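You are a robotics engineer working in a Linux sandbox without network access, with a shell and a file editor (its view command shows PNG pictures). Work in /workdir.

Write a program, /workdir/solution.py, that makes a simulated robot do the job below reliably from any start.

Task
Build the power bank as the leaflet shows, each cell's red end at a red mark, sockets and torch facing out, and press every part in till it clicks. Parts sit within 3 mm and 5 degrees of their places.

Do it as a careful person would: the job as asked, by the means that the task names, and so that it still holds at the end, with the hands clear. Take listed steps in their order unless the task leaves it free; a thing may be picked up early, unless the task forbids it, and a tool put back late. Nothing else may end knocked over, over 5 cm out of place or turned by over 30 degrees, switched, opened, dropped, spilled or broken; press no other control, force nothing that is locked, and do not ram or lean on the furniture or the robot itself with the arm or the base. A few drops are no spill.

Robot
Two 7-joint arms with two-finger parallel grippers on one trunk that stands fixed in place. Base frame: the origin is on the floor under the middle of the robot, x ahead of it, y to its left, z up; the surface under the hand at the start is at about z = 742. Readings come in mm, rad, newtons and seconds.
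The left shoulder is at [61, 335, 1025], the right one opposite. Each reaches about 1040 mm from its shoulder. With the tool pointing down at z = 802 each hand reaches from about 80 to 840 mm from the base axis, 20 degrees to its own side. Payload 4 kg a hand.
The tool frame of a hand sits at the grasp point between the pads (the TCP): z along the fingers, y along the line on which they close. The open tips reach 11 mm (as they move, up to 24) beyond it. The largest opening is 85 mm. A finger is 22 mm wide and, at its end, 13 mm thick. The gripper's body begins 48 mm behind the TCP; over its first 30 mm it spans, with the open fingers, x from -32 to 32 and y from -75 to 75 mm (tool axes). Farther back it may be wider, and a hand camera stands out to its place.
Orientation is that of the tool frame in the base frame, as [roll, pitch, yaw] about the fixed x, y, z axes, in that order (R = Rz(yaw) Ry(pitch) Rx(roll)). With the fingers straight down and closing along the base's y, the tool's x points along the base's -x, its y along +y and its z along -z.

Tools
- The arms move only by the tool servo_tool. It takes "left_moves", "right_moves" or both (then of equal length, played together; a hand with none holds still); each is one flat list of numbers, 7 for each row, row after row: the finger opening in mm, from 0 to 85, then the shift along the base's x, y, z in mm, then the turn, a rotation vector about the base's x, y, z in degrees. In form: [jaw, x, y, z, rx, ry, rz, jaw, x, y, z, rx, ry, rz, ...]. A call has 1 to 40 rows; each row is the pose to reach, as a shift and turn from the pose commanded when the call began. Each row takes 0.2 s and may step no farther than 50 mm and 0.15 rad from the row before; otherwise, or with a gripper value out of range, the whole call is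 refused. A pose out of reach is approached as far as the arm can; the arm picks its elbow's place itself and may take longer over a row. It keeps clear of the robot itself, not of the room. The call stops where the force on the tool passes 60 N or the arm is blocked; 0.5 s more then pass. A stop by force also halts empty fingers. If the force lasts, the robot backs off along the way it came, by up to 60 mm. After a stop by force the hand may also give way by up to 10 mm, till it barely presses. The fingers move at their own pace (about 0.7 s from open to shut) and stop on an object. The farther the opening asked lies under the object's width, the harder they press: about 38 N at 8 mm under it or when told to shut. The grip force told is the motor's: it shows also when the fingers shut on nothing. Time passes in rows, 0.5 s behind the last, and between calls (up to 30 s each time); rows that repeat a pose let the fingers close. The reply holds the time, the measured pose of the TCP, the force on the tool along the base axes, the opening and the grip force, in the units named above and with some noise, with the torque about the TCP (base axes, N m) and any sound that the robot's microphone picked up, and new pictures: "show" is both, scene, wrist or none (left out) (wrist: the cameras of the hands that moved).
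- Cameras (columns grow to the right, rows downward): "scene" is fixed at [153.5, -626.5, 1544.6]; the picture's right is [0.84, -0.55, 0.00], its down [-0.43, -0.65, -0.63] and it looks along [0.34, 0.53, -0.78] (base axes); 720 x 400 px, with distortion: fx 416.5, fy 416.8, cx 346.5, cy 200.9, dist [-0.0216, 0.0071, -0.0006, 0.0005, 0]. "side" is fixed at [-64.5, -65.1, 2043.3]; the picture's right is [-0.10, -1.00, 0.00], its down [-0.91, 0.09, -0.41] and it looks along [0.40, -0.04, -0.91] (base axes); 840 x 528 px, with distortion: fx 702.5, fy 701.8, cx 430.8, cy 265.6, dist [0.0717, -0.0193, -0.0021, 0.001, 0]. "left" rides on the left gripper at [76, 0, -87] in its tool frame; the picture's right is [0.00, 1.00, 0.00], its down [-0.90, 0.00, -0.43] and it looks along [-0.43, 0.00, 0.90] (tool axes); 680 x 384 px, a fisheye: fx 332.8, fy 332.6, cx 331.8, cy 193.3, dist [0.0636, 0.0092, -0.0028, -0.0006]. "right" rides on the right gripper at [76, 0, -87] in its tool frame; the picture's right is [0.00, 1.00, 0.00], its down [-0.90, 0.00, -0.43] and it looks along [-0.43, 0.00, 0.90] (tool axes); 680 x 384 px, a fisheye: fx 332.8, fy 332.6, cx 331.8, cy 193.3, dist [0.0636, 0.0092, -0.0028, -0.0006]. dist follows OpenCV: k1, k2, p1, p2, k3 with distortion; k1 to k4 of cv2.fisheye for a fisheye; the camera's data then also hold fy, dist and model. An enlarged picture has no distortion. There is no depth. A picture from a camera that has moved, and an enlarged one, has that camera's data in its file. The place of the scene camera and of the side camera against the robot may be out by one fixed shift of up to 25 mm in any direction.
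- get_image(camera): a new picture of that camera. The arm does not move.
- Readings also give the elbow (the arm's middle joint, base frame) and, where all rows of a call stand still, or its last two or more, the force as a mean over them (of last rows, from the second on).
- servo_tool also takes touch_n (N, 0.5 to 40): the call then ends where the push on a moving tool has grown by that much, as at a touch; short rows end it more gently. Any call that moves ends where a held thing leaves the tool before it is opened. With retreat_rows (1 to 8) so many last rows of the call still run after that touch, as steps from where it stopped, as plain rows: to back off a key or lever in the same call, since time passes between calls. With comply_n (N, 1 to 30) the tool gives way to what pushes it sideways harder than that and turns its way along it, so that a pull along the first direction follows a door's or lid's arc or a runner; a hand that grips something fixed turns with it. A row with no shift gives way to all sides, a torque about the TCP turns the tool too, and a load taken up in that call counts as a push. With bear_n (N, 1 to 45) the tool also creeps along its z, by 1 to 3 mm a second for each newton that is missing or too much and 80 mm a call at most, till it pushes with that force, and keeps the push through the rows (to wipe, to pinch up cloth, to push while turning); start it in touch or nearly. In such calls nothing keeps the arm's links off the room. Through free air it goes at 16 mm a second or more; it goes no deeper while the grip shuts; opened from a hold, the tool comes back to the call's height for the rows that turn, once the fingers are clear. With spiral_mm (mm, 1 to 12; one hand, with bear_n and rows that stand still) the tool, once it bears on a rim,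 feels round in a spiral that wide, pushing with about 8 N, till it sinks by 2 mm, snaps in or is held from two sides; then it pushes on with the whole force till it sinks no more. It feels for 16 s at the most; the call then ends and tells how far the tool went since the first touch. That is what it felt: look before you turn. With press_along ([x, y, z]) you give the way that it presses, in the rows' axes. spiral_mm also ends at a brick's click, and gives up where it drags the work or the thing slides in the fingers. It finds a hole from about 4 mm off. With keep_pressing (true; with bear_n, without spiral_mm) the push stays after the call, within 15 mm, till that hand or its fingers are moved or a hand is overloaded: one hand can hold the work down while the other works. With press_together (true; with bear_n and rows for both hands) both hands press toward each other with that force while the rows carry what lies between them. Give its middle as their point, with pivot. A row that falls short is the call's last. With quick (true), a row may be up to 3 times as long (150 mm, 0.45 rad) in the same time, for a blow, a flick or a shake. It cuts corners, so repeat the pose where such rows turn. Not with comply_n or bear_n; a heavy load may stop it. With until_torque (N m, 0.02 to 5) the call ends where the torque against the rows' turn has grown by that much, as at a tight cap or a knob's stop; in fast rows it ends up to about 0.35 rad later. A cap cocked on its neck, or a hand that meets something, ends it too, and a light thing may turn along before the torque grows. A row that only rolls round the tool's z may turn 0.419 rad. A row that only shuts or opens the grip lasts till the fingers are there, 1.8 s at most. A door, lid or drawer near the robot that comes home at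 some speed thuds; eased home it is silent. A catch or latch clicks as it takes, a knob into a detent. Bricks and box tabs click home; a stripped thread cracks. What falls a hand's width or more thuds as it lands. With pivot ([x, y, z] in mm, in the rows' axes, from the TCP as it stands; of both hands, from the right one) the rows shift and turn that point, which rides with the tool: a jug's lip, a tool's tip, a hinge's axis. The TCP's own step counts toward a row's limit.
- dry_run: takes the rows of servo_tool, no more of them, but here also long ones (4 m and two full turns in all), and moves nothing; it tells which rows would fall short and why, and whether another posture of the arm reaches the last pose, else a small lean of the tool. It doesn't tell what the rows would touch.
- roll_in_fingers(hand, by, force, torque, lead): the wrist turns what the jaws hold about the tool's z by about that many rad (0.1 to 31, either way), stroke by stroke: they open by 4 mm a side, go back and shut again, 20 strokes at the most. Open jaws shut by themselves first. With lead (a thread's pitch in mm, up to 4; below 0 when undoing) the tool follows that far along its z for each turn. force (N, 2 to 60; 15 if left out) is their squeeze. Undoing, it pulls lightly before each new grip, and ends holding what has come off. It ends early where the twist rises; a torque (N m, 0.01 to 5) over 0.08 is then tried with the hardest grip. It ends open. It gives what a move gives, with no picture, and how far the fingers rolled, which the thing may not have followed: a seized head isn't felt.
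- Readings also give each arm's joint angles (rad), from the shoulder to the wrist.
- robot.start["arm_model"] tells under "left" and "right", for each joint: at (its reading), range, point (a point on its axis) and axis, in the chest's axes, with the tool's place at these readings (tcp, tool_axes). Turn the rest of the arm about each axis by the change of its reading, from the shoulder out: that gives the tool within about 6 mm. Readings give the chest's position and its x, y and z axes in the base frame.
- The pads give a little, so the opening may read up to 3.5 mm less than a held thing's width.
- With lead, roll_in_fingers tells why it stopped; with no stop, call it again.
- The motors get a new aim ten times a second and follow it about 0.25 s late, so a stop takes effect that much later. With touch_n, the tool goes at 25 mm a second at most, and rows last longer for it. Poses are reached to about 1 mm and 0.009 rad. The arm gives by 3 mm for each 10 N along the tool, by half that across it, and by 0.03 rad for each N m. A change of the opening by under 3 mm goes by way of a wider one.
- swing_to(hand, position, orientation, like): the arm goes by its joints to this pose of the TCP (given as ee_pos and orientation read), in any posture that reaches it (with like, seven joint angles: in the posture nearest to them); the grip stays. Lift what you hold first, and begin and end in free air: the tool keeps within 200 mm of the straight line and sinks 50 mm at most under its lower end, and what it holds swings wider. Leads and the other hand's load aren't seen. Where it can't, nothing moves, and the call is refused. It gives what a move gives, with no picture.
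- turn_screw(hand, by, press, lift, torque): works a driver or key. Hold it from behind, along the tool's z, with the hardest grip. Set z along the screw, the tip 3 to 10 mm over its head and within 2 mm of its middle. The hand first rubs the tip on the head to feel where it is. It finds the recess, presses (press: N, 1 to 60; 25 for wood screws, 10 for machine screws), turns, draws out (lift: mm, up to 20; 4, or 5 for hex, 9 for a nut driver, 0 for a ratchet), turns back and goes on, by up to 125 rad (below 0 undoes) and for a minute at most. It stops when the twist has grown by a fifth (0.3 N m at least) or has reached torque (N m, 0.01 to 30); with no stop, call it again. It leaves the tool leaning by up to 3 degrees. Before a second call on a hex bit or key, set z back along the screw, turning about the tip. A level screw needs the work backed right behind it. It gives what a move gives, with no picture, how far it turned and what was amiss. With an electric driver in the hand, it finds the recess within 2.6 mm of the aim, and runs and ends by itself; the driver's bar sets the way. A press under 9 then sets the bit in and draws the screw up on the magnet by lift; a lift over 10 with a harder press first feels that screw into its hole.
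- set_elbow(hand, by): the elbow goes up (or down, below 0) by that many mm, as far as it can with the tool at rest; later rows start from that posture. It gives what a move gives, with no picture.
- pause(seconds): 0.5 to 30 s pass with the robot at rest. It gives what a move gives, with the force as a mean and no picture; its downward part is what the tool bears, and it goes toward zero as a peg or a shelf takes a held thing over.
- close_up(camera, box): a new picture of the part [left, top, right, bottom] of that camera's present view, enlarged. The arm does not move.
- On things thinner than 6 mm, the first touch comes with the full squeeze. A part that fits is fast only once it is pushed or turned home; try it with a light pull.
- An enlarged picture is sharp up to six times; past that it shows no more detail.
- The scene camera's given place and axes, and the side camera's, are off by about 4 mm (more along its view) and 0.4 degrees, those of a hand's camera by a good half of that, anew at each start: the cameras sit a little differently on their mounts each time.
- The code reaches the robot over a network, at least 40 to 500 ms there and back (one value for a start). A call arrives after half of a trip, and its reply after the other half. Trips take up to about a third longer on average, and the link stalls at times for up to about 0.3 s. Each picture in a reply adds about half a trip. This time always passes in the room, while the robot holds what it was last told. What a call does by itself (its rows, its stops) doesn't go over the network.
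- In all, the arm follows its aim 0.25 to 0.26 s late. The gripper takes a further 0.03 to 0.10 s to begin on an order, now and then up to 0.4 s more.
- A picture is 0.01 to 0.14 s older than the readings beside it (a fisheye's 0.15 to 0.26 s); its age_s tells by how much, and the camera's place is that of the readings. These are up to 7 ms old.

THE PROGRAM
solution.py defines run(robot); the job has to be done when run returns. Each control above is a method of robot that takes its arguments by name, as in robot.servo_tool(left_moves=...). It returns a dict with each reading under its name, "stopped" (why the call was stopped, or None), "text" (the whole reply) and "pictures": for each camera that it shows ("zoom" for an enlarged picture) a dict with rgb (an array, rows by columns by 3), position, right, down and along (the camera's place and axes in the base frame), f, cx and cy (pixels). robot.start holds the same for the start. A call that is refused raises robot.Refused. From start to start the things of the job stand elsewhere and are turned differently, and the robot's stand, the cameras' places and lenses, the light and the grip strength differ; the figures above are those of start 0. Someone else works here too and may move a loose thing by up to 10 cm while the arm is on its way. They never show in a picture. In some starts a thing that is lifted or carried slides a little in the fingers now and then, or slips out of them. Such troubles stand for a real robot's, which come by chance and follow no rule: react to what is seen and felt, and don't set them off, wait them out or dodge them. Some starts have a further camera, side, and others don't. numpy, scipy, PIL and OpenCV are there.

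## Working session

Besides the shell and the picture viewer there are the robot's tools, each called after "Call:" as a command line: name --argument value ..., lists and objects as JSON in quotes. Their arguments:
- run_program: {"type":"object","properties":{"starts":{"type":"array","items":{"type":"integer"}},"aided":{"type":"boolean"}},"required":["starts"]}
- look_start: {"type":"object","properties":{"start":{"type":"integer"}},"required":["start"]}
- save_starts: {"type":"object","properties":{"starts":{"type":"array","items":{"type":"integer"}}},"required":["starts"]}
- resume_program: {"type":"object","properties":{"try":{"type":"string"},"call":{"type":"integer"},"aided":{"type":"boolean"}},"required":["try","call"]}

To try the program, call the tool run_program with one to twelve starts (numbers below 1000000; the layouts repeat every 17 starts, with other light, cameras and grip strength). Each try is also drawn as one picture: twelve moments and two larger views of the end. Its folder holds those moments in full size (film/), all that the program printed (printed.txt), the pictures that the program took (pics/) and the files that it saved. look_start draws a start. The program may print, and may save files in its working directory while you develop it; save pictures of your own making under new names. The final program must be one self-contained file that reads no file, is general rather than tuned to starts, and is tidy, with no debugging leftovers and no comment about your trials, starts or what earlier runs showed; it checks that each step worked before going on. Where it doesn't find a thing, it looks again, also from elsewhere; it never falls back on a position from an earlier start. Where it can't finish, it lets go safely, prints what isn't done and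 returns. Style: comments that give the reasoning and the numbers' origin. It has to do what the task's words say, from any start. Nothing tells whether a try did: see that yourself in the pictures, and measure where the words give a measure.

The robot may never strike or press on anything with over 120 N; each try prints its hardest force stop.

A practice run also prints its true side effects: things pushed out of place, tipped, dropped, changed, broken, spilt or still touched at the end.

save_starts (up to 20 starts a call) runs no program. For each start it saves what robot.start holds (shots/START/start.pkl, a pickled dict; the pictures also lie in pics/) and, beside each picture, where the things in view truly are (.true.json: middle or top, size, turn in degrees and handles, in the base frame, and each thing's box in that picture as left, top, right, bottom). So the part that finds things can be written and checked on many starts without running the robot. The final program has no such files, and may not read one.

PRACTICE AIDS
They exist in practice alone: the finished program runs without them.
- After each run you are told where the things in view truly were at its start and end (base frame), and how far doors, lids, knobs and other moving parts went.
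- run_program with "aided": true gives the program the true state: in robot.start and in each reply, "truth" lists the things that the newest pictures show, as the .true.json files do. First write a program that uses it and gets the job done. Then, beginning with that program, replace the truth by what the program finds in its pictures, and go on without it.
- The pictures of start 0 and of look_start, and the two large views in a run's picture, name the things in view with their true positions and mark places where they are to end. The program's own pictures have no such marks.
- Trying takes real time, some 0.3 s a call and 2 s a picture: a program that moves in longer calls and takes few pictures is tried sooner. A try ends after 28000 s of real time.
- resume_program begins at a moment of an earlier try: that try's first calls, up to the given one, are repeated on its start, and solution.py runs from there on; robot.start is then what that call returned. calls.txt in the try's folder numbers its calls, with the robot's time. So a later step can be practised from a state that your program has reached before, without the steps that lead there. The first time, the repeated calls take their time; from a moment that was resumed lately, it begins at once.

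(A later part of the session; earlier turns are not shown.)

Call:
run_program --starts '[105,128,132,133,134,135,136,137,138,139,140,141]' --aided true

```text
start 105: the program ran to its end; ended at 1524 s after 809 calls; force stops 0; side effects: none; picture: runs/018_start105/film.png
truly, at the start (base frame, mm): blue bottom shell middle [350.0, 22.0, 751.0], turned -98.0 degrees; green cell middle [330.0, 296.0, 755.0], turned -98.0 degrees; green cell middle [380.0, 290.0, 755.0], turned 82.0 degrees; green cell middle [444.0, 276.0, 758.0], turned 127.0 degrees; green cell middle [567.0, 181.0, 751.0], turned 32.0 degrees; grey cell deck middle [457.0, -2.0, 756.0], turned -111.0 degrees; green cell middle [319.0, 207.0, 755.0], turned -98.0 degrees; green cell middle [387.0, 180.0, 755.0], turned 57.0 degrees; green cell middle [444.0, 113.0, 751.0], turned -4.0 degrees; green cell middle [467.0, 187.0, 755.0], turned 82.0 degrees; white board deck middle [568.0, 28.0, 751.0], turned -91.0 degrees; green charger board middle [339.0, -304.0, 747.0], turned 9.0 degrees; black socket block middle [275.0, 89.0, 747.0], turned 126.0 degrees; yellow torch middle [409.0, -112.0, 748.0], turned 26.0 degrees; charge display middle [417.0, -248.0, 747.0], turned -151.0 degrees; blue top shell middle [641.0, -241.0, 751.0], turned 39.0 degrees
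truly, at the end (base frame, mm): blue bottom shell middle [350.0, 22.0, 751.0], turned -98.0 degrees; green cell middle [330.0, 296.0, 755.0], turned -98.0 degrees; green cell middle [380.0, 290.0, 755.0], turned 82.0 degrees; green cell middle [444.0, 276.0, 758.0], turned 127.0 degrees; green cell middle [567.0, 181.0, 751.0], turned 32.0 degrees; grey cell deck middle [457.0, -2.0, 756.0], turned -111.0 degrees; green cell middle [319.0, 207.0, 755.0], turned -98.0 degrees; green cell middle [387.0, 180.0, 755.0], turned 57.0 degrees; green cell middle [321.0, -172.0, 751.0], turned -75.0 degrees; green cell middle [467.0, 187.0, 755.0], turned 82.0 degrees; white board deck middle [514.0, -201.0, 751.0], turned -161.0 degrees; green charger board middle [409.0, -249.0, 747.0], turned 89.0 degrees; black socket block middle [378.0, -85.0, 747.0], turned -14.0 degrees; yellow torch middle [451.0, -116.0, 748.0], turned 107.0 degrees; charge display middle [502.0, -100.0, 747.0], turned 72.0 degrees; blue top shell middle [641.0, -241.0, 751.0], turned 39.0 degrees
Again: the views of the bottom shell disagree
display the part slipped out of the fingers
  found [(0, [356.0, -185.0, 747.0])]

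start 128: the program ran to its end; ended at 1309 s after 715 calls; force stops 0; side effects: none; picture: runs/018_start128/film.png
truly, at the start (base frame, mm): blue bottom shell middle [356.0, -22.0, 751.0], turned -72.0 degrees; green cell middle [291.0, 313.0, 755.0], turned 94.0 degrees; green cell middle [344.0, 273.0, 757.0], turned 61.0 degrees; green cell middle [416.0, 284.0, 755.0], turned 93.0 degrees; green cell middle [590.0, 232.0, 751.0], turned 169.0 degrees; grey cell deck middle [554.0, -102.0, 756.0], turned -155.0 degrees; green cell middle [282.0, 107.0, 751.0], turned -166.0 degrees; green cell middle [371.0, 191.0, 755.0], turned -87.0 degrees; green cell middle [421.0, 194.0, 755.0], turned -87.0 degrees; green cell middle [438.0, 69.0, 751.0], turned 80.0 degrees; white board deck middle [586.0, 66.0, 751.0], turned -62.0 degrees; green charger board middle [346.0, -395.0, 745.0], turned -18.0 degrees; black socket block middle [563.0, -217.0, 747.0], turned -172.0 degrees; yellow torch middle [373.0, -215.0, 748.0], turned -5.0 degrees; charge display middle [457.0, -6.0, 747.0], turned 145.0 degrees; blue top shell middle [536.0, -335.0, 752.0], turned -150.0 degrees
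truly, at the end (base frame, mm): blue bottom shell middle [356.0, -22.0, 751.0], turned -72.0 degrees; green cell middle [291.0, 313.0, 755.0], turned 94.0 degrees; green cell middle [344.0, 273.0, 757.0], turned 61.0 degrees; green cell middle [416.0, 284.0, 755.0], turned 93.0 degrees; green cell middle [590.0, 232.0, 751.0], turned 169.0 degrees; grey cell deck middle [554.0, -102.0, 756.0], turned -155.0 degrees; green cell middle [282.0, 107.0, 751.0], turned -166.0 degrees; green cell middle [371.0, 191.0, 755.0], turned -87.0 degrees; green cell middle [421.0, 194.0, 755.0], turned -87.0 degrees; green cell middle [410.0, 2.0, 751.0], turned 61.0 degrees; white board deck middle [438.0, -273.0, 751.0], turned -133.0 degrees; green charger board middle [425.0, -156.0, 747.0], turned 62.0 degrees; black socket block middle [498.0, -61.0, 747.0], turned 158.0 degrees; yellow torch middle [479.0, -193.0, 748.0], turned -143.0 degrees; charge display middle [307.0, -88.0, 747.0], turned 5.0 degrees; blue top shell middle [536.0, -335.0, 752.0], turned -150.0 degrees
cell the part slipped out of the fingers
  found [(0, [291.0, 313.0, 755.0])]

start 132: the program ran to its end; ended at 1499 s after 735 calls; force stops 0; side effects: none; picture: runs/018_start132/film.png
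truly, at the start (base frame, mm): blue bottom shell middle [324.0, -35.0, 751.0], turned 10.0 degrees; green cell middle [347.0, 275.0, 755.0], turned -85.0 degrees; green cell middle [397.0, 279.0, 755.0], turned 95.0 degrees; green cell middle [458.0, 285.0, 758.0], turned 26.0 degrees; green cell middle [606.0, 149.0, 751.0], turned -104.0 degrees; grey cell deck middle [445.0, -17.0, 756.0], turned -89.0 degrees; green cell middle [291.0, 186.0, 751.0], turned 90.0 degrees; green cell middle [384.0, 157.0, 755.0], turned 95.0 degrees; green cell middle [500.0, 215.0, 758.0], turned -16.0 degrees; green cell middle [513.0, 98.0, 751.0], turned 155.0 degrees; white board deck middle [595.0, 12.0, 751.0], turned -91.0 degrees; green charger board middle [482.0, -245.0, 747.0], turned 178.0 degrees; black socket block middle [371.0, -319.0, 747.0], turned -137.0 degrees; yellow torch middle [317.0, -138.0, 748.0], turned 55.0 degrees; charge display middle [383.0, -372.0, 746.0], turned 136.0 degrees; blue top shell middle [541.0, -163.0, 752.0], turned -172.0 degrees
truly, at the end (base frame, mm): blue bottom shell middle [324.0, -35.0, 751.0], turned 10.0 degrees; green cell middle [347.0, 275.0, 755.0], turned -85.0 degrees; green cell middle [397.0, 279.0, 755.0], turned 95.0 degrees; green cell middle [458.0, 285.0, 758.0], turned 26.0 degrees; green cell middle [606.0, 149.0, 751.0], turned -104.0 degrees; grey cell deck middle [445.0, -17.0, 756.0], turned -89.0 degrees; green cell middle [291.0, 186.0, 751.0], turned 90.0 degrees; green cell middle [384.0, 157.0, 755.0], turned 95.0 degrees; green cell middle [500.0, 215.0, 758.0], turned -16.0 degrees; green cell middle [313.0, 90.0, 751.0], turned 115.0 degrees; white board deck middle [389.0, -137.0,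 751.0], turned -167.0 degrees; green charger board middle [326.0, -244.0, 747.0], turned 67.0 degrees; black socket block middle [398.0, -293.0, 747.0], turned -27.0 degrees; yellow torch middle [435.0, -195.0, 748.0], turned -164.0 degrees; charge display middle [366.0, 41.0, 747.0], turned -3.0 degrees; blue top shell middle [541.0, -163.0, 752.0], turned -172.0 degrees

start 133: the program ran to its end; ended at 1436 s after 760 calls; force stops 0; side effects: none; picture: runs/018_start133/film.png
truly, at the start (base frame, mm): blue bottom shell middle [397.0, -96.0, 751.0], turned -95.0 degrees; green cell middle [334.0, 234.0, 753.0], turned 164.0 degrees; green cell middle [466.0, 323.0, 749.0], turned 6.0 degrees; green cell middle [480.0, 210.0, 755.0], turned 90.0 degrees; green cell middle [552.0, 265.0, 754.0], turned -136.0 degrees; grey cell deck middle [664.0, 135.0, 756.0], turned -104.0 degrees; green cell middle [346.0, 134.0, 754.0], turned 57.0 degrees; green cell middle [430.0, 120.0, 755.0], turned -90.0 degrees; green cell middle [480.0, 120.0, 755.0], turned -90.0 degrees; green cell middle [597.0, 59.0, 751.0], turned 52.0 degrees; white board deck middle [635.0, -67.0, 751.0], turned -88.0 degrees; green charger board middle [597.0, -392.0, 747.0], turned 156.0 degrees; black socket block middle [439.0, 11.0, 747.0], turned -64.0 degrees; yellow torch middle [558.0, -122.0, 748.0], turned 170.0 degrees; charge display middle [553.0, -322.0, 747.0], turned 20.0 degrees; blue top shell middle [417.0, -268.0, 752.0], turned 177.0 degrees
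truly, at the end (base frame, mm): blue bottom shell middle [397.0, -96.0, 751.0], turned -95.0 degrees; green cell middle [334.0, 234.0, 753.0], turned 164.0 degrees; green cell middle [466.0, 323.0, 749.0], turned 6.0 degrees; green cell middle [480.0, 210.0, 755.0], turned 90.0 degrees; green cell middle [552.0, 265.0, 754.0], turned -136.0 degrees; grey cell deck middle [664.0, 135.0, 756.0], turned -104.0 degrees; green cell middle [369.0, -350.0, 751.0], turned -14.0 degrees; green cell middle [430.0, 120.0, 755.0], turned -90.0 degrees; green cell middle [480.0, 120.0, 755.0], turned -90.0 degrees; green cell middle [597.0, 59.0, 751.0], turned 52.0 degrees; white board deck middle [517.0, -2.0, 760.0], turned -159.0 degrees; green charger board middle [560.0, -218.0, 747.0], turned 50.0 degrees; black socket block middle [514.0, -85.0, 747.0], turned 13.0 degrees; yellow torch middle [387.0, 14.0, 748.0], turned 70.0 degrees; charge display middle [493.0, -204.0, 747.0], turned 98.0 degrees; blue top shell middle [417.0, -268.0, 752.0], turned 177.0 degrees
Again: the bottom shell is not where it was
board the part slipped out of the fingers
  found [(0, [569.0, -116.0, 747.0])]
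torch the torch is not where it was
  found [(0, [484.0, -209.0, 748.0])]

start 134: the program ran to its end; ended at 1406 s after 719 calls; force stops 0; side effects: none; picture: runs/018_start134/film.png
truly, at the start (base frame, mm): blue bottom shell middle [440.0, 8.0, 751.0], turned 91.0 degrees; green cell middle [304.0, 270.0, 756.0], turned -142.0 degrees; green cell middle [377.0, 277.0, 755.0], turned 95.0 degrees; green cell middle [426.0, 281.0, 755.0], turned 95.0 degrees; green cell middle [476.0, 286.0, 755.0], turned -85.0 degrees; grey cell deck middle [566.0, -36.0, 756.0], turned 0.0 degrees; green cell middle [296.0, 44.0, 751.0], turned -14.0 degrees; green cell middle [385.0, 187.0, 755.0], turned -85.0 degrees; green cell middle [434.0, 192.0, 755.0], turned -85.0 degrees; green cell middle [499.0, 139.0, 754.0], turned -79.0 degrees; white board deck middle [572.0, 109.0, 751.0], turned -101.0 degrees; green charger board middle [308.0, -130.0, 747.0], turned -120.0 degrees; black socket block middle [367.0, -40.0, 747.0], turned 102.0 degrees; yellow torch middle [475.0, -179.0, 748.0], turned 171.0 degrees; charge display middle [312.0, -226.0, 747.0], turned 158.0 degrees; blue top shell middle [439.0, -328.0, 752.0], turned -150.0 degrees
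truly, at the end (base frame, mm): blue bottom shell middle [440.0, 8.0, 751.0], turned 91.0 degrees; green cell middle [304.0, 270.0, 756.0], turned -142.0 degrees; green cell middle [377.0, 277.0, 755.0], turned 95.0 degrees; green cell middle [426.0, 281.0, 755.0], turned 95.0 degrees; green cell middle [476.0, 286.0, 755.0], turned -85.0 degrees; grey cell deck middle [566.0, -36.0, 756.0], turned 0.0 degrees; green cell middle [359.0, 84.0, 751.0], turned -84.0 degrees; green cell middle [385.0, 187.0, 755.0], turned -85.0 degrees; green cell middle [434.0, 192.0, 755.0], turned -85.0 degrees; green cell middle [499.0, 139.0, 754.0], turned -79.0 degrees; white board deck middle [558.0, -169.0, 751.0], turned -170.0 degrees; green charger board middle [385.0, -209.0, 747.0], turned 100.0 degrees; black socket block middle [513.0, -100.0, 747.0], turned -8.0 degrees; yellow torch middle [502.0, 23.0, 748.0], turned 31.0 degrees; charge display middle [379.0, -88.0, 747.0], turned -12.0 degrees; blue top shell middle [439.0, -328.0, 752.0], turned -150.0 degrees

start 135: the program ran to its end; ended at 1197 s after 684 calls; force stops 0; side effects: none; picture: runs/018_start135/film.png
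truly, at the start (base frame, mm): blue bottom shell middle [482.0, -27.0, 751.0], turned 5.0 degrees; green cell middle [332.0, 207.0, 751.0], turned -102.0 degrees; green cell middle [430.0, 210.0, 755.0], turned 90.0 degrees; green cell middle [480.0, 210.0, 755.0], turned 90.0 degrees; green cell middle [572.0, 167.0, 754.0], turned 152.0 degrees; grey cell deck middle [625.0, -311.0, 756.0], turned 91.0 degrees; green cell middle [399.0, 83.0, 755.0], turned 178.0 degrees; green cell middle [468.0, 32.0, 751.0], turned -5.0 degrees; green cell middle [480.0, 120.0, 755.0], turned -90.0 degrees; green cell middle [564.0, 116.0, 755.0], turned -172.0 degrees; white board deck middle [613.0, -30.0, 751.0], turned -101.0 degrees; green charger board middle [354.0, -5.0, 747.0], turned 66.0 degrees; black socket block middle [386.0, -439.0, 745.0], turned -2.0 degrees; yellow torch middle [428.0, -316.0, 748.0], turned 110.0 degrees; charge display middle [456.0, -112.0, 747.0], turned 102.0 degrees; blue top shell middle [531.0, -320.0, 752.0], turned -99.0 degrees
truly, at the end (base frame, mm): blue bottom shell middle [453.0, -37.0, 751.0], turned 4.0 degrees; green cell middle [332.0, 207.0, 751.0], turned -102.0 degrees; green cell middle [430.0, 210.0, 755.0], turned 90.0 degrees; green cell middle [480.0, 210.0, 755.0], turned 90.0 degrees; green cell middle [572.0, 167.0, 754.0], turned 152.0 degrees; grey cell deck middle [625.0, -311.0, 756.0], turned 91.0 degrees; green cell middle [400.0, 81.0, 755.0], turned 178.0 degrees; green cell middle [468.0, 32.0, 751.0], turned -5.0 degrees; green cell middle [480.0, 120.0, 755.0], turned -90.0 degrees; green cell middle [564.0, 116.0, 755.0], turned -172.0 degrees; white board deck middle [413.0, -232.0, 751.0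], turned -60.0 degrees; green charger board middle [474.0, -124.0, 747.0], turned -73.0 degrees; black socket block middle [554.0, -212.0, 747.0], turned -40.0 degrees; yellow torch middle [523.0, -98.0, 748.0], turned 51.0 degrees; charge display middle [349.0, -156.0, 747.0], turned -38.0 degrees; blue top shell middle [531.0, -320.0, 752.0], turned -99.0 degrees
Again: the bottom shell is not where it was
socket block the socket block is not where it was
  found [(0, [386.0, -439.0, 745.0])]
button the part slipped out of the fingers
  LOST []
cell the right arm did not reach its goal
  found [(0, [332.0, 207.0, 751.0])]

start 136: the program ran to its end; ended at 1441 s after 755 calls; force stops 0; side effects: none; picture: runs/018_start136/film.png
truly, at the start (base frame, mm): blue bottom shell middle [385.0, -175.0, 751.0], turned -150.0 degrees; green cell middle [398.0, 325.0, 749.0], turned -3.0 degrees; green cell middle [467.0, 191.0, 755.0], turned 77.0 degrees; green cell middle [522.0, 180.0, 758.0], turned 148.0 degrees; green cell middle [629.0, 131.0, 751.0], turned -113.0 degrees; grey cell deck middle [510.0, -110.0, 756.0], turned -90.0 degrees; green cell middle [365.0, 139.0, 757.0], turned -28.0 degrees; green cell middle [424.0, 111.0, 755.0], turned -103.0 degrees; green cell middle [473.0, 100.0, 755.0], turned -103.0 degrees; green cell middle [521.0, 89.0, 755.0], turned 77.0 degrees; white board deck middle [596.0, -121.0, 751.0], turned -89.0 degrees; green charger board middle [392.0, -451.0, 747.0], turned -134.0 degrees; black socket block middle [482.0, -447.0, 747.0], turned 51.0 degrees; yellow torch middle [503.0, -214.0, 748.0], turned -10.0 degrees; charge display middle [338.0, -269.0, 747.0], turned -103.0 degrees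; blue top shell middle [494.0, -336.0, 752.0], turned 158.0 degrees
truly, at the end (base frame, mm): blue bottom shell middle [385.0, -175.0, 751.0], turned -150.0 degrees; green cell middle [398.0, 325.0, 749.0], turned -3.0 degrees; green cell middle [467.0, 191.0, 755.0], turned 77.0 degrees; green cell middle [522.0, 180.0, 758.0], turned 148.0 degrees; green cell middle [629.0, 131.0, 751.0], turned -113.0 degrees; grey cell deck middle [510.0, -110.0, 756.0], turned -90.0 degrees; green cell middle [365.0, 139.0, 757.0], turned -28.0 degrees; green cell middle [424.0, 111.0, 755.0], turned -103.0 degrees; green cell middle [554.0, -268.0, 751.0], turned -173.0 degrees; green cell middle [521.0, 89.0, 755.0], turned 77.0 degrees; white board deck middle [406.0, -8.0, 751.0], turned -159.0 degrees; green charger board middle [593.0, 16.0, 747.0], turned 86.0 degrees; black socket block middle [459.0, -203.0, 747.0], turned 132.0 degrees; yellow torch middle [470.0, -250.0, 748.0], turned -180.0 degrees; charge display middle [346.0, -80.0, 747.0], turned 117.0 degrees; blue top shell middle [494.0, -336.0, 752.0], turned 158.0 degrees

start 137: the program ran to its end; ended at 1351 s after 793 calls; force stops 0; side effects: none; picture: runs/018_start137/film.png
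truly, at the start (base frame, mm): blue bottom shell middle [339.0, -65.0, 751.0], turned -90.0 degrees; green cell middle [301.0, 210.0, 755.0], turned 1.0 degrees; green cell middle [327.0, 355.0, 749.0], turned 20.0 degrees; green cell middle [463.0, 221.0, 758.0], turned -129.0 degrees; green cell middle [566.0, 197.0, 751.0], turned -43.0 degrees; grey cell deck middle [452.0, -62.0, 756.0], turned -88.0 degrees; green cell middle [309.0, 50.0, 751.0], turned -11.0 degrees; green cell middle [380.0, 120.0, 755.0], turned -90.0 degrees; green cell middle [437.0, 92.0, 757.0], turned 69.0 degrees; green cell middle [579.0, 109.0, 751.0], turned 5.0 degrees; white board deck middle [558.0, 3.0, 751.0], turned 88.0 degrees; green charger board middle [414.0, -253.0, 747.0], turned 138.0 degrees; black socket block middle [564.0, -348.0, 747.0], turned 161.0 degrees; yellow torch middle [533.0, -133.0, 748.0], turned -99.0 degrees; charge display middle [320.0, -192.0, 747.0], turned -83.0 degrees; blue top shell middle [455.0, -400.0, 752.0], turned -130.0 degrees
truly, at the end (base frame, mm): blue bottom shell middle [339.0, -66.0, 751.0], turned -90.0 degrees; green cell middle [301.0, 210.0, 755.0], turned 1.0 degrees; green cell middle [327.0, 355.0, 749.0], turned 20.0 degrees; green cell middle [463.0, 221.0, 758.0], turned -129.0 degrees; green cell middle [566.0, 197.0, 751.0], turned -43.0 degrees; grey cell deck middle [452.0, -62.0, 756.0], turned -88.0 degrees; green cell middle [559.0, -199.0, 751.0], turned -81.0 degrees; green cell middle [380.0, 120.0, 755.0], turned -90.0 degrees; green cell middle [437.0, 92.0, 757.0], turned 69.0 degrees; green cell middle [579.0, 109.0, 751.0], turned 5.0 degrees; white board deck middle [370.0, -335.0, 751.0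], turned 48.0 degrees; green charger board middle [477.0, -202.0, 747.0], turned 106.0 degrees; black socket block middle [578.0, -113.0, 747.0], turned 20.0 degrees; yellow torch middle [416.0, -174.0, 748.0], turned -19.0 degrees; charge display middle [389.0, 34.0, 747.0], turned 137.0 degrees; blue top shell middle [455.0, -400.0, 752.0], turned -130.0 degrees

start 138: the program ran to its end; ended at 1265 s after 746 calls; force stops 0; side effects: none; picture: runs/018_start138/film.png
truly, at the start (base frame, mm): blue bottom shell middle [347.0, -56.0, 751.0], turned 88.0 degrees; green cell middle [373.0, 185.0, 755.0], turned -89.0 degrees; green cell middle [423.0, 186.0, 755.0], turned 91.0 degrees; green cell middle [350.0, 319.0, 749.0], turned 129.0 degrees; green cell middle [529.0, 245.0, 754.0], turned 47.0 degrees; grey cell deck middle [466.0, -86.0, 756.0], turned 90.0 degrees; green cell middle [375.0, 95.0, 755.0], turned -89.0 degrees; green cell middle [425.0, 96.0, 755.0], turned -89.0 degrees; green cell middle [514.0, 11.0, 751.0], turned 22.0 degrees; green cell middle [640.0, 169.0, 751.0], turned -24.0 degrees; white board deck middle [603.0, 28.0, 751.0], turned -91.0 degrees; green charger board middle [600.0, -198.0, 747.0], turned 47.0 degrees; black socket block middle [404.0, -75.0, 747.0], turned 15.0 degrees; yellow torch middle [467.0, -200.0, 748.0], turned 99.0 degrees; charge display middle [364.0, -299.0, 747.0], turned -122.0 degrees; blue top shell middle [514.0, -299.0, 752.0], turned 14.0 degrees
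truly, at the end (base frame, mm): blue bottom shell middle [347.0, -56.0, 751.0], turned 88.0 degrees; green cell middle [373.0, 185.0, 755.0], turned -89.0 degrees; green cell middle [423.0, 186.0, 755.0], turned 91.0 degrees; green cell middle [350.0, 319.0, 749.0], turned 129.0 degrees; green cell middle [529.0, 245.0, 754.0], turned 47.0 degrees; grey cell deck middle [466.0, -86.0, 756.0], turned 90.0 degrees; green cell middle [375.0, 95.0, 755.0], turned -89.0 degrees; green cell middle [425.0, 96.0, 755.0], turned -89.0 degrees; green cell middle [598.0, -110.0, 751.0], turned -48.0 degrees; green cell middle [640.0, 169.0, 751.0], turned -24.0 degrees; white board deck middle [378.0, -342.0, 759.0], turned -160.0 degrees; green charger board middle [374.0, -197.0, 747.0], turned 127.0 degrees; black socket block middle [347.0, -248.0, 747.0], turned 24.0 degrees; yellow torch middle [457.0, -194.0, 748.0], turned 179.0 degrees; charge display middle [538.0, -56.0, 747.0], turned -11.0 degrees; blue top shell middle [514.0, -299.0, 752.0], turned 14.0 degrees
socket block the socket block is not where it was
  found [(0, [407.0, -445.0, 745.0])]

start 139: the program ran to its end; ended at 1407 s after 740 calls; force stops 0; side effects: none; picture: runs/018_start139/film.png
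truly, at the start (base frame, mm): blue bottom shell middle [350.0, 23.0, 751.0], turned -98.0 degrees; green cell middle [330.0, 296.0, 755.0], turned -97.0 degrees; green cell middle [380.0, 290.0, 755.0], turned 83.0 degrees; green cell middle [444.0, 276.0, 758.0], turned 127.0 degrees; green cell middle [567.0, 181.0, 751.0], turned 32.0 degrees; grey cell deck middle [457.0, -2.0, 756.0], turned -111.0 degrees; green cell middle [319.0, 207.0, 755.0], turned -97.0 degrees; green cell middle [387.0, 180.0, 755.0], turned 58.0 degrees; green cell middle [443.0, 113.0, 751.0], turned -4.0 degrees; green cell middle [467.0, 187.0, 755.0], turned 83.0 degrees; white board deck middle [568.0, 28.0, 751.0], turned -91.0 degrees; green charger board middle [340.0, -303.0, 747.0], turned 9.0 degrees; black socket block middle [275.0, 90.0, 747.0], turned 127.0 degrees; yellow torch middle [409.0, -111.0, 748.0], turned 26.0 degrees; charge display middle [417.0, -248.0, 747.0], turned -151.0 degrees; blue top shell middle [641.0, -240.0, 751.0], turned 39.0 degrees
truly, at the end (base frame, mm): blue bottom shell middle [350.0, 23.0, 751.0], turned -98.0 degrees; green cell middle [330.0, 296.0, 755.0], turned -97.0 degrees; green cell middle [380.0, 290.0, 755.0], turned 83.0 degrees; green cell middle [444.0, 276.0, 758.0], turned 127.0 degrees; green cell middle [567.0, 181.0, 751.0], turned 32.0 degrees; grey cell deck middle [457.0, -2.0, 756.0], turned -111.0 degrees; green cell middle [319.0, 207.0, 755.0], turned -97.0 degrees; green cell middle [387.0, 180.0, 755.0], turned 58.0 degrees; green cell middle [514.0, -221.0, 751.0], turned -74.0 degrees; green cell middle [467.0, 187.0, 755.0], turned 83.0 degrees; white board deck middle [393.0, -158.0, 757.0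], turned -162.0 degrees; green charger board middle [530.0, -144.0, 747.0], turned 157.0 degrees; black socket block middle [554.0, -93.0, 747.0], turned -14.0 degrees; yellow torch middle [464.0, -116.0, 748.0], turned 105.0 degrees; charge display middle [363.0, -235.0, 747.0], turned 70.0 degrees; blue top shell middle [641.0, -240.0, 751.0], turned 39.0 degrees
board the part slipped out of the fingers
  found [(0, [340.0, -301.0, 747.0])]
button the part slipped out of the fingers
  found []

start 140: the program ran to its end; ended at 1444 s after 751 calls; force stops 0; side effects: none; picture: runs/018_start140/film.png
truly, at the start (base frame, mm): blue bottom shell middle [251.0, -150.0, 751.0], turned -81.0 degrees; green cell middle [241.0, 236.0, 753.0], turned 134.0 degrees; green cell middle [371.0, 404.0, 749.0], turned 138.0 degrees; green cell middle [394.0, 275.0, 755.0], turned 84.0 degrees; green cell middle [465.0, 312.0, 755.0], turned 163.0 degrees; grey cell deck middle [421.0, -7.0, 756.0], turned -92.0 degrees; green cell middle [259.0, 152.0, 755.0], turned -117.0 degrees; green cell middle [335.0, 191.0, 755.0], turned -96.0 degrees; green cell middle [384.0, 185.0, 755.0], turned -96.0 degrees; green cell middle [417.0, 128.0, 754.0], turned -91.0 degrees; white board deck middle [527.0, 11.0, 751.0], turned -87.0 degrees; green charger board middle [328.0, -319.0, 747.0], turned 103.0 degrees; black socket block middle [467.0, -388.0, 745.0], turned 113.0 degrees; yellow torch middle [325.0, -126.0, 748.0], turned 40.0 degrees; charge display middle [345.0, -18.0, 747.0], turned 59.0 degrees; blue top shell middle [437.0, -209.0, 752.0], turned 65.0 degrees
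truly, at the end (base frame, mm): blue bottom shell middle [257.0, -99.0, 751.0], turned -81.0 degrees; green cell middle [241.0, 236.0, 753.0], turned 134.0 degrees; green cell middle [371.0, 404.0, 749.0], turned 138.0 degrees; green cell middle [394.0, 275.0, 755.0], turned 84.0 degrees; green cell middle [465.0, 312.0, 755.0], turned 163.0 degrees; grey cell deck middle [421.0, -7.0, 756.0], turned -92.0 degrees; green cell middle [259.0, 152.0, 755.0], turned -117.0 degrees; green cell middle [335.0, 191.0, 755.0], turned -96.0 degrees; green cell middle [384.0, 185.0, 755.0], turned -96.0 degrees; green cell middle [509.0, 140.0, 751.0], turned -162.0 degrees; white board deck middle [328.0, -216.0, 751.0], turned -157.0 degrees; green charger board middle [330.0, 60.0, 747.0], turned -6.0 degrees; black socket block middle [517.0, -98.0, 747.0], turned -28.0 degrees; yellow torch middle [413.0, -116.0, 748.0], turned -100.0 degrees; charge display middle [350.0, -87.0, 747.0], turned 138.0 degrees; blue top shell middle [437.0, -209.0, 752.0], turned 65.0 degrees
Again: the bottom shell is not where it was
Again: the bottom shell is not where it was

start 141: the program ran to its end; ended at 1476 s after 774 calls; force stops 0; side effects: none; picture: runs/018_start141/film.png
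truly, at the start (base frame, mm): blue bottom shell middle [282.0, -20.0, 751.0], turned -99.0 degrees; green cell middle [255.0, 251.0, 756.0], turned 153.0 degrees; green cell middle [308.0, 363.0, 749.0], turned -10.0 degrees; green cell middle [358.0, 311.0, 755.0], turned -85.0 degrees; green cell middle [302.0, 409.0, 749.0], turned -145.0 degrees; grey cell deck middle [425.0, -62.0, 756.0], turned 84.0 degrees; green cell middle [280.0, 170.0, 755.0], turned -90.0 degrees; green cell middle [330.0, 170.0, 755.0], turned -90.0 degrees; green cell middle [380.0, 170.0, 755.0], turned -90.0 degrees; green cell middle [530.0, 98.0, 751.0], turned 178.0 degrees; white board deck middle [524.0, -10.0, 751.0], turned -98.0 degrees; green charger board middle [276.0, -187.0, 747.0], turned 15.0 degrees; black socket block middle [494.0, -391.0, 745.0], turned 52.0 degrees; yellow torch middle [412.0, -163.0, 748.0], turned -88.0 degrees; charge display middle [358.0, -334.0, 747.0], turned -20.0 degrees; blue top shell middle [484.0, -294.0, 752.0], turned -33.0 degrees
truly, at the end (base frame, mm): blue bottom shell middle [282.0, -20.0, 751.0], turned -99.0 degrees; green cell middle [255.0, 251.0, 756.0], turned 153.0 degrees; green cell middle [308.0, 363.0, 749.0], turned -10.0 degrees; green cell middle [358.0, 311.0, 755.0], turned -85.0 degrees; green cell middle [302.0, 409.0, 749.0], turned -145.0 degrees; grey cell deck middle [425.0, -62.0, 756.0], turned 84.0 degrees; green cell middle [441.0, 68.0, 751.0], turned -160.0 degrees; green cell middle [330.0, 170.0, 755.0], turned -90.0 degrees; green cell middle [380.0, 170.0, 755.0], turned -90.0 degrees; green cell middle [530.0, 98.0, 751.0], turned 178.0 degrees; white board deck middle [286.0, -283.0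, 751.0], turned -168.0 degrees; green charger board middle [491.0, -192.0, 747.0], turned 95.0 degrees; black socket block middle [340.0, -157.0, 747.0], turned -117.0 degrees; yellow torch middle [438.0, -197.0, 748.0], turned -6.0 degrees; charge display middle [358.0, -51.0, 747.0], turned 90.0 degrees; blue top shell middle [484.0, -294.0, 752.0], turned -33.0 degrees
```

```bash
cd /workdir && cat src/10* src/20* src/30* src/40*
```

```text
import collections
import functools
import itertools

import cv2
import numpy as np
from scipy.spatial.transform import Rotation

# ---------------------------------------------------------------- poses
# Poses are 4 x 4 matrices; lengths are in mm and angles in degrees.


def pose(shift=(0, 0, 0), turn=(0, 0, 0)):
    """A shift with a turn that is given as a rotation vector."""
    T = np.eye(4)
    T[:3, :3] = Rotation.from_rotvec(np.array(turn, float), degrees=True).as_matrix()
    T[:3, 3] = shift
    return T


def flat(x, y, z, yaw=0):
    return pose((x, y, z), (0, 0, yaw))


def raised(T, height):
    return pose((0, 0, height)) @ T


def apply(T, points):
    return np.asarray(points, float) @ T[:3, :3].T + T[:3, 3]


def turn_of(T):
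    return Rotation.from_matrix(T[:3, :3]).as_rotvec(degrees=True)


def yaw_of(T):
    return np.degrees(np.arctan2(T[1, 0], T[0, 0]))


def wrap(angle):
    return (angle + 180) % 360 - 180


def unit(v):
    return v / (np.linalg.norm(v, axis=-1, keepdims=True) + 1e-12)


inverse = np.linalg.inv
norm = np.linalg.norm
DOWN = pose(turn=(0, 180, 0))  # the tool with its fingers straight down


# ---------------------------------------------------------------- shapes
# A shape is a list of solids. Its frame has the origin in the middle of its
# underside and x toward the torch end of the finished power bank. The sizes
# were measured on close-ups of the parts.


def box(colour, x, y, z, rod=None):
    """One solid; a lone number n means -n..n. With rod = 0 or 2, it is the
    cylinder along that axis which fills the box."""
    low, high = np.array([(-v, v) if np.isscalar(v) else v for v in (x, y, z)], float).T
    return [(colour, low, high, rod)]


def decal(colour, x, y, z, layer=1):
    """A print on a level face; a higher layer lies on a lower one."""
    return box(colour, x, y, (z, z + 0.02 * layer))


def mirrored(solids, axis):
    flip = np.where(np.arange(3) == axis, -1, 1)
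    return solids + [(c, np.minimum(lo * flip, hi * flip), np.maximum(lo * flip, hi * flip), rod)
                     for c, lo, hi, rod in solids]


def cell_tray(colour, floor):
    """Four bays, each with a white cross on a red mark at its +x end."""
    half = box(colour, 74, (22, 25.5), (0, floor + 9.7))
    for x in (-12.6, 58.5):
        half += decal('mark', (x - 9.1, x + 9.1), (3, 19.2), floor)
        half += decal('white', (x - 4.5, x + 4.6), (9.7, 12.5), floor, 2)
        half += decal('white', (x - 1.3, x + 1.45), (6.15, 16.05), floor, 2)
        half += decal('any', (x - 51.5, x - 42), (9.5, 12.5), floor)
    walls = (box(colour, (70.5, 74), 25.5, (0, floor + 9.5))
             + box(colour, (68, 70.6), 22, (floor, floor + 15))
             + box('any', (67.4, 68), 17, (floor + 2, floor + 13.5)))
    return (box(colour, 74, 25.5, (0, floor)) + mirrored(half, 1) + mirrored(walls, 0)
            + box(colour, 2.2, 21, (floor, floor + 15)) + box('any', 2.7, 17, (floor + 2, floor + 13.5))
            + box(colour, 68, 1.3, (floor, floor + 5)))


SHAPES = {
    'bottom shell': cell_tray('blue', 2),
    'grey deck': cell_tray('grey', 12),
    'cell': (box('green', (-31.8, 20.45), 9.15, (0, 18.3), rod=0)
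             + box('red', (20.45, 31.8), 9.15, (0, 18.3), rod=0)
             + box('none', (-31.85, -31.8), 6.9, (2.25, 16.05), rod=0)),  # a cap that mirrors the room
    'white deck': (box('white', 73.5, 25.4, (0, 14))
                   + decal('green', 36.7, 16.8, 14)
                   + decal('dark', (-23.5, -8), 7.8, 14, 2) + decal('dark', (5.9, 29.6), 6.8, 14, 2)
                   + decal('dark', (-67.1, -50.3), 14.3, 14) + decal('yellow', (52.2, 67.1), 11.3, 14)
                   + mirrored(mirrored(box('white', (64, 71), (19.5, 22.8), (14, 18)), 0), 1)),
    'board': (box('green', 38, 18, (0, 1.9))
              + box('dark', (-23.8, -8.2), 7.7, (1.9, 11)) + box('dark', (6.1, 29.9), 6.9, (1.9, 5))
              + box('dark', (-35.2, -29.1), (4, 13.1), (1.9, 2.8))
              + box('dark', (-35.2, -28.1), (-12, -4.9), (1.9, 2.8))),
    'socket block': (box('black', 8.9, 14.9, (0, 11))
                     + mirrored(decal('metal', (-8.9, 1.1), (1, 13.8), 11), 1)
                     + box('any', (-9.1, -8.9), 14, (1.5, 10.9))),
    'torch': (box('yellow', 7.95, 11.9, (0, 12)) + decal('plain', (5.1, 7.2), 11.1, 12)
              + box('any', (7.95, 8.8), 10.5, (1, 11))),
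    'display': (box('metal', 15.9, 10.4, (0, 10)) + decal('dark', 15, (-5.6, 9.5), 10)
                + decal('cyan', 15, (-9.5, -5.6), 10) + decal('any', 9.3, (-4.4, 8.2), 10, 2)),
    'top shell': (mirrored(box('blue', 73.9, (23, 25.5), (0, 16)) + box('blue', 73.9, (11.5, 25.5), (14, 16)), 1)
                  + box('blue', (-73.9, 1), 25.5, (14, 16)) + box('blue', (35, 73.9), 25.5, (14, 16))
                  + box('metal', (-33.2, -26.8), 3.2, (16, 20), rod=2)),
    'button': box('orange', 7.25, 7.25, (0, 8), rod=2),
}


def bounds(solids):
    return np.min([s[1] for s in solids], 0), np.max([s[2] for s in solids], 0)


def corners(solids):
    return np.array(list(itertools.product(*zip(*bounds(solids)))))


def cast(bodies, eye, points):
    """Follows the rays from the eye through the points. A body is (solids,
    pose). Gives how far each ray gets and the colour that it meets."""
    rays = unit(points - eye)
    depth = np.full(len(rays), np.inf)
    colours = np.full(len(rays), 'none', dtype='U8')
    for solids, T in bodies:
        start, way = apply(inverse(T), eye), rays @ T[:3, :3] + 1e-9
        for colour, low, high, rod in solids:
            a, b = (low - start) / way, (high - start) / way
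            near, far = np.minimum(a, b).max(1), np.maximum(a, b).min(1)
            if rod is not None:
                across = [i for i in range(3) if i != rod]
                o, d = (start - (low + high) / 2)[across], way[:, across]
                dd, od = (d * d).sum(1), d @ o
                gap = od ** 2 - dd * (o @ o - (high[1] - low[1]) ** 2 / 4)
                root = np.sqrt(np.maximum(gap, 0))
                near = np.maximum(near, (-od - root) / dd)
                far = np.where(gap > 0, np.minimum(far, (-od + root) / dd), -1)
            hit = (near <= far) & (near > 0) & (near < depth)
            depth[hit], colours[hit] = near[hit], colour
    return depth, colours


def outline(solids, eye, pitch):
    """Points on every edge and silhouette line of the solids, seen from the
    eye (in their own frame), with the direction of the line at each."""
    points, ways = [], []

    def line(a, b):
        count = int(norm(b - a) / pitch + 0.5)
        t = (np.arange(count)[:, None] + 0.5) / max(count, 1)
        points.append(a + (b - a) * t)
        ways.append(np.tile(unit(b - a), (count, 1)))

    for _, low, high, rod in solids:
        if rod is None:
            ends = np.array(list(itertools.product(*zip(low, high))))
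            for i, bit in itertools.product(range(8), (1, 2, 4)):
                if not i & bit and (i & 1 or high[2] - low[2] > 0.1):  # a decal has one outline
                    line(ends[i], ends[i | bit])
            continue
        middle, radius, axis = (low + high) / 2, (high[1] - low[1]) / 2, np.eye(3)[rod]
        half = axis * (high - low) / 2
        to_eye = (eye - middle) * (1 - axis)
        u, v = unit(to_eye), np.cross(axis, unit(to_eye))
        t = np.arange(0, 2 * np.pi, pitch / radius)[:, None]
        graze = np.arccos(min(radius / norm(to_eye), 1))
        for side in (-1, 1):
            points.append(middle + side * half + radius * (u * np.cos(t) + v * np.sin(t)))
            ways.append(v * np.cos(t) - u * np.sin(t))
            rim = middle + radius * (u * np.cos(graze) + side * v * np.sin(graze))
            line(rim - half, rim + half)
    return np.vstack(points), np.vstack(ways)


def top_view(solids, pitch, rim=0):
    """A grid of points on a shape as seen from above, and their colours."""
    low, high = bounds(solids)
    x, y = np.meshgrid(*(np.arange(low[i] - rim + 0.1, high[i] + rim, pitch) for i in (0, 1)))
    far = 1e5
    depth, colours = cast([(solids, np.eye(4))], np.array([0, 0, far]), np.c_[x.flat, y.flat, np.zeros(x.size)])
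    z = np.where(np.isfinite(depth), far - depth, high[2] / 2)
    return np.dstack([x, y, z.reshape(x.shape)]), colours.reshape(x.shape)


def fingertip(opening):
    """How far the tips reach beyond the TCP; measured by touching the table."""
    return np.interp(opening, (18, 30, 40, 51, 65, 75, 85), (24.1, 23.7, 22.4, 20.8, 17.6, 14.6, 10.9))


def gripper(opening):
    """Pads, finger links and body in the tool frame, a little oversize."""
    y, z = opening / 2, fingertip(opening)
    return mirrored(box('hand', 11.5, (y, y + 8), (z - 38, z))
                    + box('hand', 14.5, (y + 1, y + 19), (z - 45, z - 14))
                    + box('hand', 20, (y, y + 27), (-60, z - 34))
                    + box('hand', 20, (0.6 * y, y + 38), (-70, -38))
                    + box('hand', 24, (0, 45), (-150, -52)), 1)


# ---------------------------------------------------------------- pictures
# Typical colours, under an exposure that gives the mat its listed colour. The
# later tones of a colour are those of side faces, which mirror the red mat.
PALETTE = {'mat': [(172, 76, 56)],
           'red': [(205, 55, 50), (205, 35, 25)],
           'orange': [(236, 113, 47), (255, 155, 68), (135, 52, 18)],
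           'yellow': [(225, 180, 25), (165, 112, 25)],
           'green': [(80, 144, 88), (40, 110, 60)],
           'blue': [(56, 76, 132), (44, 31, 45)],
           'cyan': [(72, 162, 205)],
           'plain': [(120, 120, 118), (62, 44, 38)]}


def tint(rgb):
    """Two numbers for hue and saturation that do not depend on brightness."""
    r, g, b = np.moveaxis(np.asarray(rgb, np.float32), -1, 0)
    return np.stack([r - g, g - b], -1) / (r + g + b + 20)[..., None]


class Picture:
    """A picture with its camera's place and the bodies that may hide things in it."""

    def __init__(self, data, place, hidden_by, gain):
        self.data, self.place, self.hidden_by = data, place, hidden_by
        self.rgb = cv2.GaussianBlur(data['rgb'].astype(np.float32), (0, 0), 0.8)
        some = self.rgb[::4, ::4]
        mat = some[norm(tint(some) - tint(PALETTE['mat'][0]), axis=-1) < 0.08]
        self.gain = sum(PALETTE['mat'][0]) / np.median(mat.sum(1)) if len(mat) > 1000 else gain

    def maps(self):
        """A 0..1 map for each colour."""
        tints = tint(self.rgb)
        maps = {name: sum((1 + ((tints - tint(tone)) ** 2).sum(-1) / 0.06 ** 2) ** -4 for tone in tones)
                for name, tones in PALETTE.items()}
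        total = sum(maps.values()) + 1e-12
        maps = {name: near / total for name, near in maps.items()}
        # Colourless surfaces differ by brightness alone. Shadows blur the
        # limits, so the ranges overlap.
        level, plain = self.rgb.mean(-1) * float(self.gain) + 1, maps['plain']
        above = {limit: 1 / (1 + (limit / level) ** 8) for limit in (35, 80, 115, 125, 165)}
        return dict(maps, white=plain * above[115], metal=plain * above[80], black=plain * (1 - above[80]),
                    dark=plain * (1 - above[125]), grey=plain * above[35] * (1 - above[165]),
                    mark=maps['red'] + maps['mat'], none=0.4 * maps['mat'])

    @property
    def eye(self):
        return self.place[:3, 3]

    def project(self, points):
        x, y, z = np.moveaxis(apply(inverse(self.place), points), -1, 0)
        d = self.data
        if d.get('model') == 'fisheye':
            off = np.hypot(x, y) + 1e-9
            angle = np.arctan2(off, z)
            scale = angle * np.polyval([*d['dist'][::-1], 1], angle ** 2) / off
        else:
            scale = 1 / np.maximum(z, 1e-6)
        return np.stack([d['cx'] + d['f'] * x * scale, d['cy'] + d.get('fy', d['f']) * y * scale], -1)

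    def clear(self):
        """A map that is 0 where the hand or its load hides the view."""
        mask = np.ones(self.rgb.shape[:2], np.float32)
        steps = np.array(list(itertools.product((0, 0.5, 1), repeat=3)))
        for solids, T in self.hidden_by:
            for _, low, high, _ in solids:
                points = apply(T, low + steps * (high - low))
                ahead = apply(inverse(self.place), points)[:, 2] > 10
                if ahead.sum() > 2:
                    hull = cv2.convexHull(np.clip(self.project(points[ahead]), -1e4, 1e4).astype(np.int32))
                    cv2.fillConvexPoly(mask, hull, 0)
        return mask

    def inside(self, pixels):
        return ((pixels > 1) & (pixels < np.array(self.rgb.shape[1::-1]) - 2)).all(-1)

    def read(self, layer, pixels):
        """Values of a colour map, or of an image, at a 2-D array of pixels."""
        image = self.maps[layer] if isinstance(layer, str) else layer
        return cv2.remap(image, pixels.astype(np.float32), None, cv2.INTER_LINEAR,
                         borderMode=cv2.BORDER_REPLICATE)

    def scene(self, solids, T, around):
        return [(solids, T), *around, *(body for body in self.hidden_by if body[0] is not solids)]

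    def unhidden(self, scene, points):
        free = cast(scene, self.eye, points)[0] > norm(points - self.eye, axis=1) - 0.1
        return free & self.inside(self.project(points))

    def likeness(self, solids, T, around=()):
        """0..1: how well the colours on top of a shape agree with the picture.
        Small patches count nearly as much as large ones: they tell the ends apart."""
        points, colours = top_view(solids, 1.5 if bounds(solids)[1][0] > 40 else 0.5)
        shares, weights = [0.03], [1e-6]
        for colour in set(colours.flat) - {'none', 'any'}:
            patch = points[cv2.erode((colours == colour).astype(np.uint8), np.ones((3, 3)), borderValue=0) > 0]
            some = apply(T, np.random.default_rng(0).permutation(patch)[:80])
            some = some[self.unhidden(self.scene(solids, T, around), some)]
            if len(some) >= 10:
                shares.append(0.03 + 0.97 * self.read(str(colour), self.project(some)[None]).mean())
                weights.append(len(patch) ** 0.25)
        return float(np.exp(np.average(np.log(shares), weights=weights)))

    def visible(self, solids, T, around=()):
        """Points on those colour edges of a shape that this camera can see,
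        the direction across each edge and the colours on its two sides."""
        points, ways = outline(solids, apply(inverse(T), self.eye), 2.5 if bounds(solids)[1][0] > 40 else 1.2)
        points = apply(T, points)
        across = unit(np.cross(ways @ T[:3, :3].T, points - self.eye))
        scene = self.scene(solids, T, around)
        keep = self.unhidden(scene, points)
        points, across = points[keep], across[keep]
        before, left, right, after = (cast(scene, self.eye, points + s * across)[1]
                                      for s in (-0.4, -0.03, 0.03, 0.4))
        keep = (before != after) & (before == left) & (after == right)
        keep &= ~np.isin(before, ('hand', 'any')) & ~np.isin(after, ('hand', 'any'))
        return points[keep], across[keep], before[keep], after[keep]

    def edges(self, solids, T, reach, around=()):
        """Looks for a shape's colour edges up to reach mm from where they
        should be. Gives the edge points, the direction across each edge, how
        far that way the picture has it, and how clear it is (0: not found)."""
        points, across, before, after = self.visible(solids, T, around)
        if not len(points):
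            return points, across, np.zeros(0), np.zeros(0)

        # The colour maps tell which step along the profile is the edge ...
        step = max(0.8 * np.median(norm(points - self.eye, axis=1)) / self.data['f'], 0.15)
        window, count = max(int(0.7 / step), 2), int(reach / step) + 1
        offsets = np.arange(-count - window - 2, count + window + 3) * step
        pixels = self.project(points[:, None] + offsets[:, None] * across[:, None])
        mid = np.arange(window + 2, len(offsets) - window - 2)

        def both_sides(profile):
            return (sum(profile[:, mid + way * k] for k in range(1, window + 1)) / window for way in (-1, 1))

        jump, own = np.zeros((2, len(points), len(mid)))
        for colour in set(before) | set(after):
            behind, ahead = both_sides(self.read(str(colour), pixels))
            jump += ((after == colour).astype(float) - (before == colour))[:, None] * (ahead - behind)
            if colour != 'none':
                own += (before == colour)[:, None] * behind + (after == colour)[:, None] * ahead
        # The background may have the part's own colour; then any contrast counts, though less.
        rgb = self.read(self.rgb, pixels)
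        behind, ahead = both_sides(rgb)
        contrast = np.minimum(norm(ahead - behind, axis=-1) / (norm(ahead + behind, axis=-1) + 40) / 0.12, 1)
        outer = ((before == 'none') | (after == 'none'))[:, None]
        jump = np.where(outer, np.maximum(jump / 1.1, 0.5 * own * contrast), jump / 1.5)
        best = np.argmax(jump * (1 - 0.3 * (offsets[mid] / reach) ** 2), 1)
        rows = np.arange(len(points))
        clear = np.clip((jump[rows, best] - 0.25) / 0.35, 0, 1) * self.inside(pixels).all(1)

        # ... and the picture's own gradient where exactly it lies.
        near = mid[best][:, None] + np.arange(-window - 1, window + 2)
        colours = rgb[rows[:, None], near]
        change = unit(colours[:, -2] - colours[:, 1])
        slope = np.maximum(((colours[:, 2:] - colours[:, :-2]) * change[:, None]).sum(-1), 0) ** 3 + 1e-9
        found = (slope * offsets[near[:, 1:-1]]).sum(1) / slope.sum(1)
        return points, across, found, clear


def lever(points, across, T):
    """How far each edge moves for 1 mm and 1 degree along and about T's axes."""
    R = T[:3, :3]
    return np.hstack([across @ R, np.radians(np.cross(points - T[:3, 3], across) @ R)])


def solve(levers, found, clear, off_prior, spread, reach):
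    """The step that best explains the edges and stays near the prior. Stray
    edges lose weight; a true one is trusted to about half a millimetre, as
    neighbours share their errors."""
    step = np.zeros(levers.shape[1])
    for width in np.geomspace(reach, max(reach / 6, 0.2), 8):
        weight = clear / (1 + ((found - levers @ step) / width) ** 2) ** 2 / 0.5 ** 2
        normal = levers.T @ (levers * weight[:, None]) + np.diag(1 / spread ** 2)
        step = np.linalg.solve(normal, levers.T @ (weight * found) - off_prior / spread ** 2)
    return step


def fit(solids, guess, pictures, spread, reaches=(5, 2.5, 1.2), around=()):
    """Moves a shape till its edges match the pictures. spread: how far it may
    be from the guess along and about its own axes; around: bodies that may
    hide it. Gives its pose and how well edges and colours match, 0..1."""
    T, spread = guess, np.array(spread, float)
    for reach in reaches:
        seen = [picture.edges(solids, T, reach, around) for picture in pictures]
        points, across, found, clear = map(np.concatenate, zip(*seen))
        if len(points) < 12:
            return T, 0.0
        levers, off = lever(points, across, T), inverse(guess) @ T
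        step = solve(levers, found, clear, np.r_[off[:3, 3], turn_of(off)], spread, reach)
        T = T @ pose(step[:3], step[3:])
    # Long edges would still match after a shift along them, so those that fix
    # the one and the other level direction count equally.
    good, weights = (clear > 0.3) & (abs(found - levers @ step) < 0.6), levers[:, np.argsort(abs(T[2, :3]))[:2]] ** 2
    return T, float(np.sqrt(np.prod(good @ weights / (weights.sum(0) + 1e-9)))) * pictures[0].likeness(solids, T, around)


# ---------------------------------------------------------------- search
GRID = 2.0  # mm; about two pixels of a hand camera at survey height


def template(solids):
    """(colour, weight, sample points) for each colour that a shape shows from
    above, and points just outside each of its four sides."""
    high = bounds(solids)[1]
    pitch = 1 if high[0] > 30 else 0.5
    points, colours = top_view(solids, pitch, rim=8)
    groups = []
    for colour in np.unique(colours):
        inward = pitch * cv2.distanceTransform((colours == colour).astype(np.uint8), cv2.DIST_L2, 3)
        chosen = points[(inward > 4) & (inward < 7) if colour == 'none' else inward > 1.4]
        chosen = np.random.default_rng(0).permutation(chosen)
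        if colour == 'none':
            sides = [chosen[sign * chosen[:, i] > high[i]][:12] for i in (0, 1) for sign in (-1, 1)]
        elif colour != 'any' and len(chosen) * pitch ** 2 > 30:  # smaller patches blur away
            groups.append((str(colour), len(chosen) ** 0.5, chosen[:40]))
    # The main colour comes first: the largest one that the bare table does not share.
    groups.sort(key=lambda group: (group[0] in ('white', 'metal'), -group[1]))
    total = sum(weight for _, weight, _ in groups)
    return [(colour, weight / total, points) for colour, weight, points in groups], sides


def seen_from_above(picture, colour, x, y, z):
    """A colour map laid on a level grid, and where on it the view is free."""
    pixels = picture.project(np.dstack([x, y, np.full_like(x, z)]))
    shown = picture.read(picture.clear, pixels) * picture.inside(pixels)
    return picture.read(colour, pixels) * shown, shown


def candidates(solids, picture, level, area):
    """Where in the area (x0, y0, x1, y1) the picture looks like that shape
    lying on a surface at that level. Gives (score 0..1, pose), the best first."""
    groups, sides = template(solids)
    size = bounds(solids)[1][:2]
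    rim = int((norm(size) + 12) / GRID)
    x, y = np.meshgrid(*(np.arange(area[i] - rim * GRID, area[i + 2] + rim * GRID, GRID) for i in (0, 1)))
    layers = []
    for colour, _, points in groups:
        layer, shown = seen_from_above(picture, colour, x, y, level + points[:, 2].mean())
        layers.append(layer + 0.2 * (1 - shown))

    # Whatever its turn, a shape needs its colours within its reach: a cheap first sieve.
    keep = np.zeros(x.shape, bool)
    keep[rim:-rim, rim:-rim] = True
    for (_, _, points), layer in zip(groups[:2], layers):
        span = 2 * int(np.percentile(norm(points[:, :2], axis=1), 25) / GRID) + 1
        keep &= cv2.dilate(cv2.blur(layer, (2, 2)), np.ones((span, span))) > 0.3
    spots = np.flatnonzero(keep)

    def mean(layer, points, yaw):
        steps = np.rint(apply(flat(0, 0, 0, yaw), points)[:, :2] / GRID).astype(int)
        return layer.ravel()[spots[:, None] + steps @ (1, x.shape[1])].mean(1)

    best, best_yaw = np.zeros(len(spots)), np.zeros(len(spots))
    for yaw in range(0, 360, 4 if size[0] > 50 else 10):
        # A part ends where its shape does: its main colour goes on at no side.
        score = 1 - 0.6 * np.max([mean(layers[0], side, yaw) for side in sides], 0)
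        for (_, weight, points), layer in zip(groups, layers):
            score *= (0.02 + mean(layer, points, yaw)) ** weight
        best_yaw[score > best] = yaw
        best = np.maximum(best, score)

    found, places = [], np.c_[x.ravel()[spots], y.ravel()[spots], 0 * best]
    while len(found) < 12 and len(best) and best.max() > 0.5:
        i = best.argmax()
        found.append((float(best[i]), flat(*places[i, :2], level, best_yaw[i])))
        best[(abs(apply(inverse(found[-1][1]), places)[:, :2]) < 1.5 * size).all(1)] = 0
    return found
```

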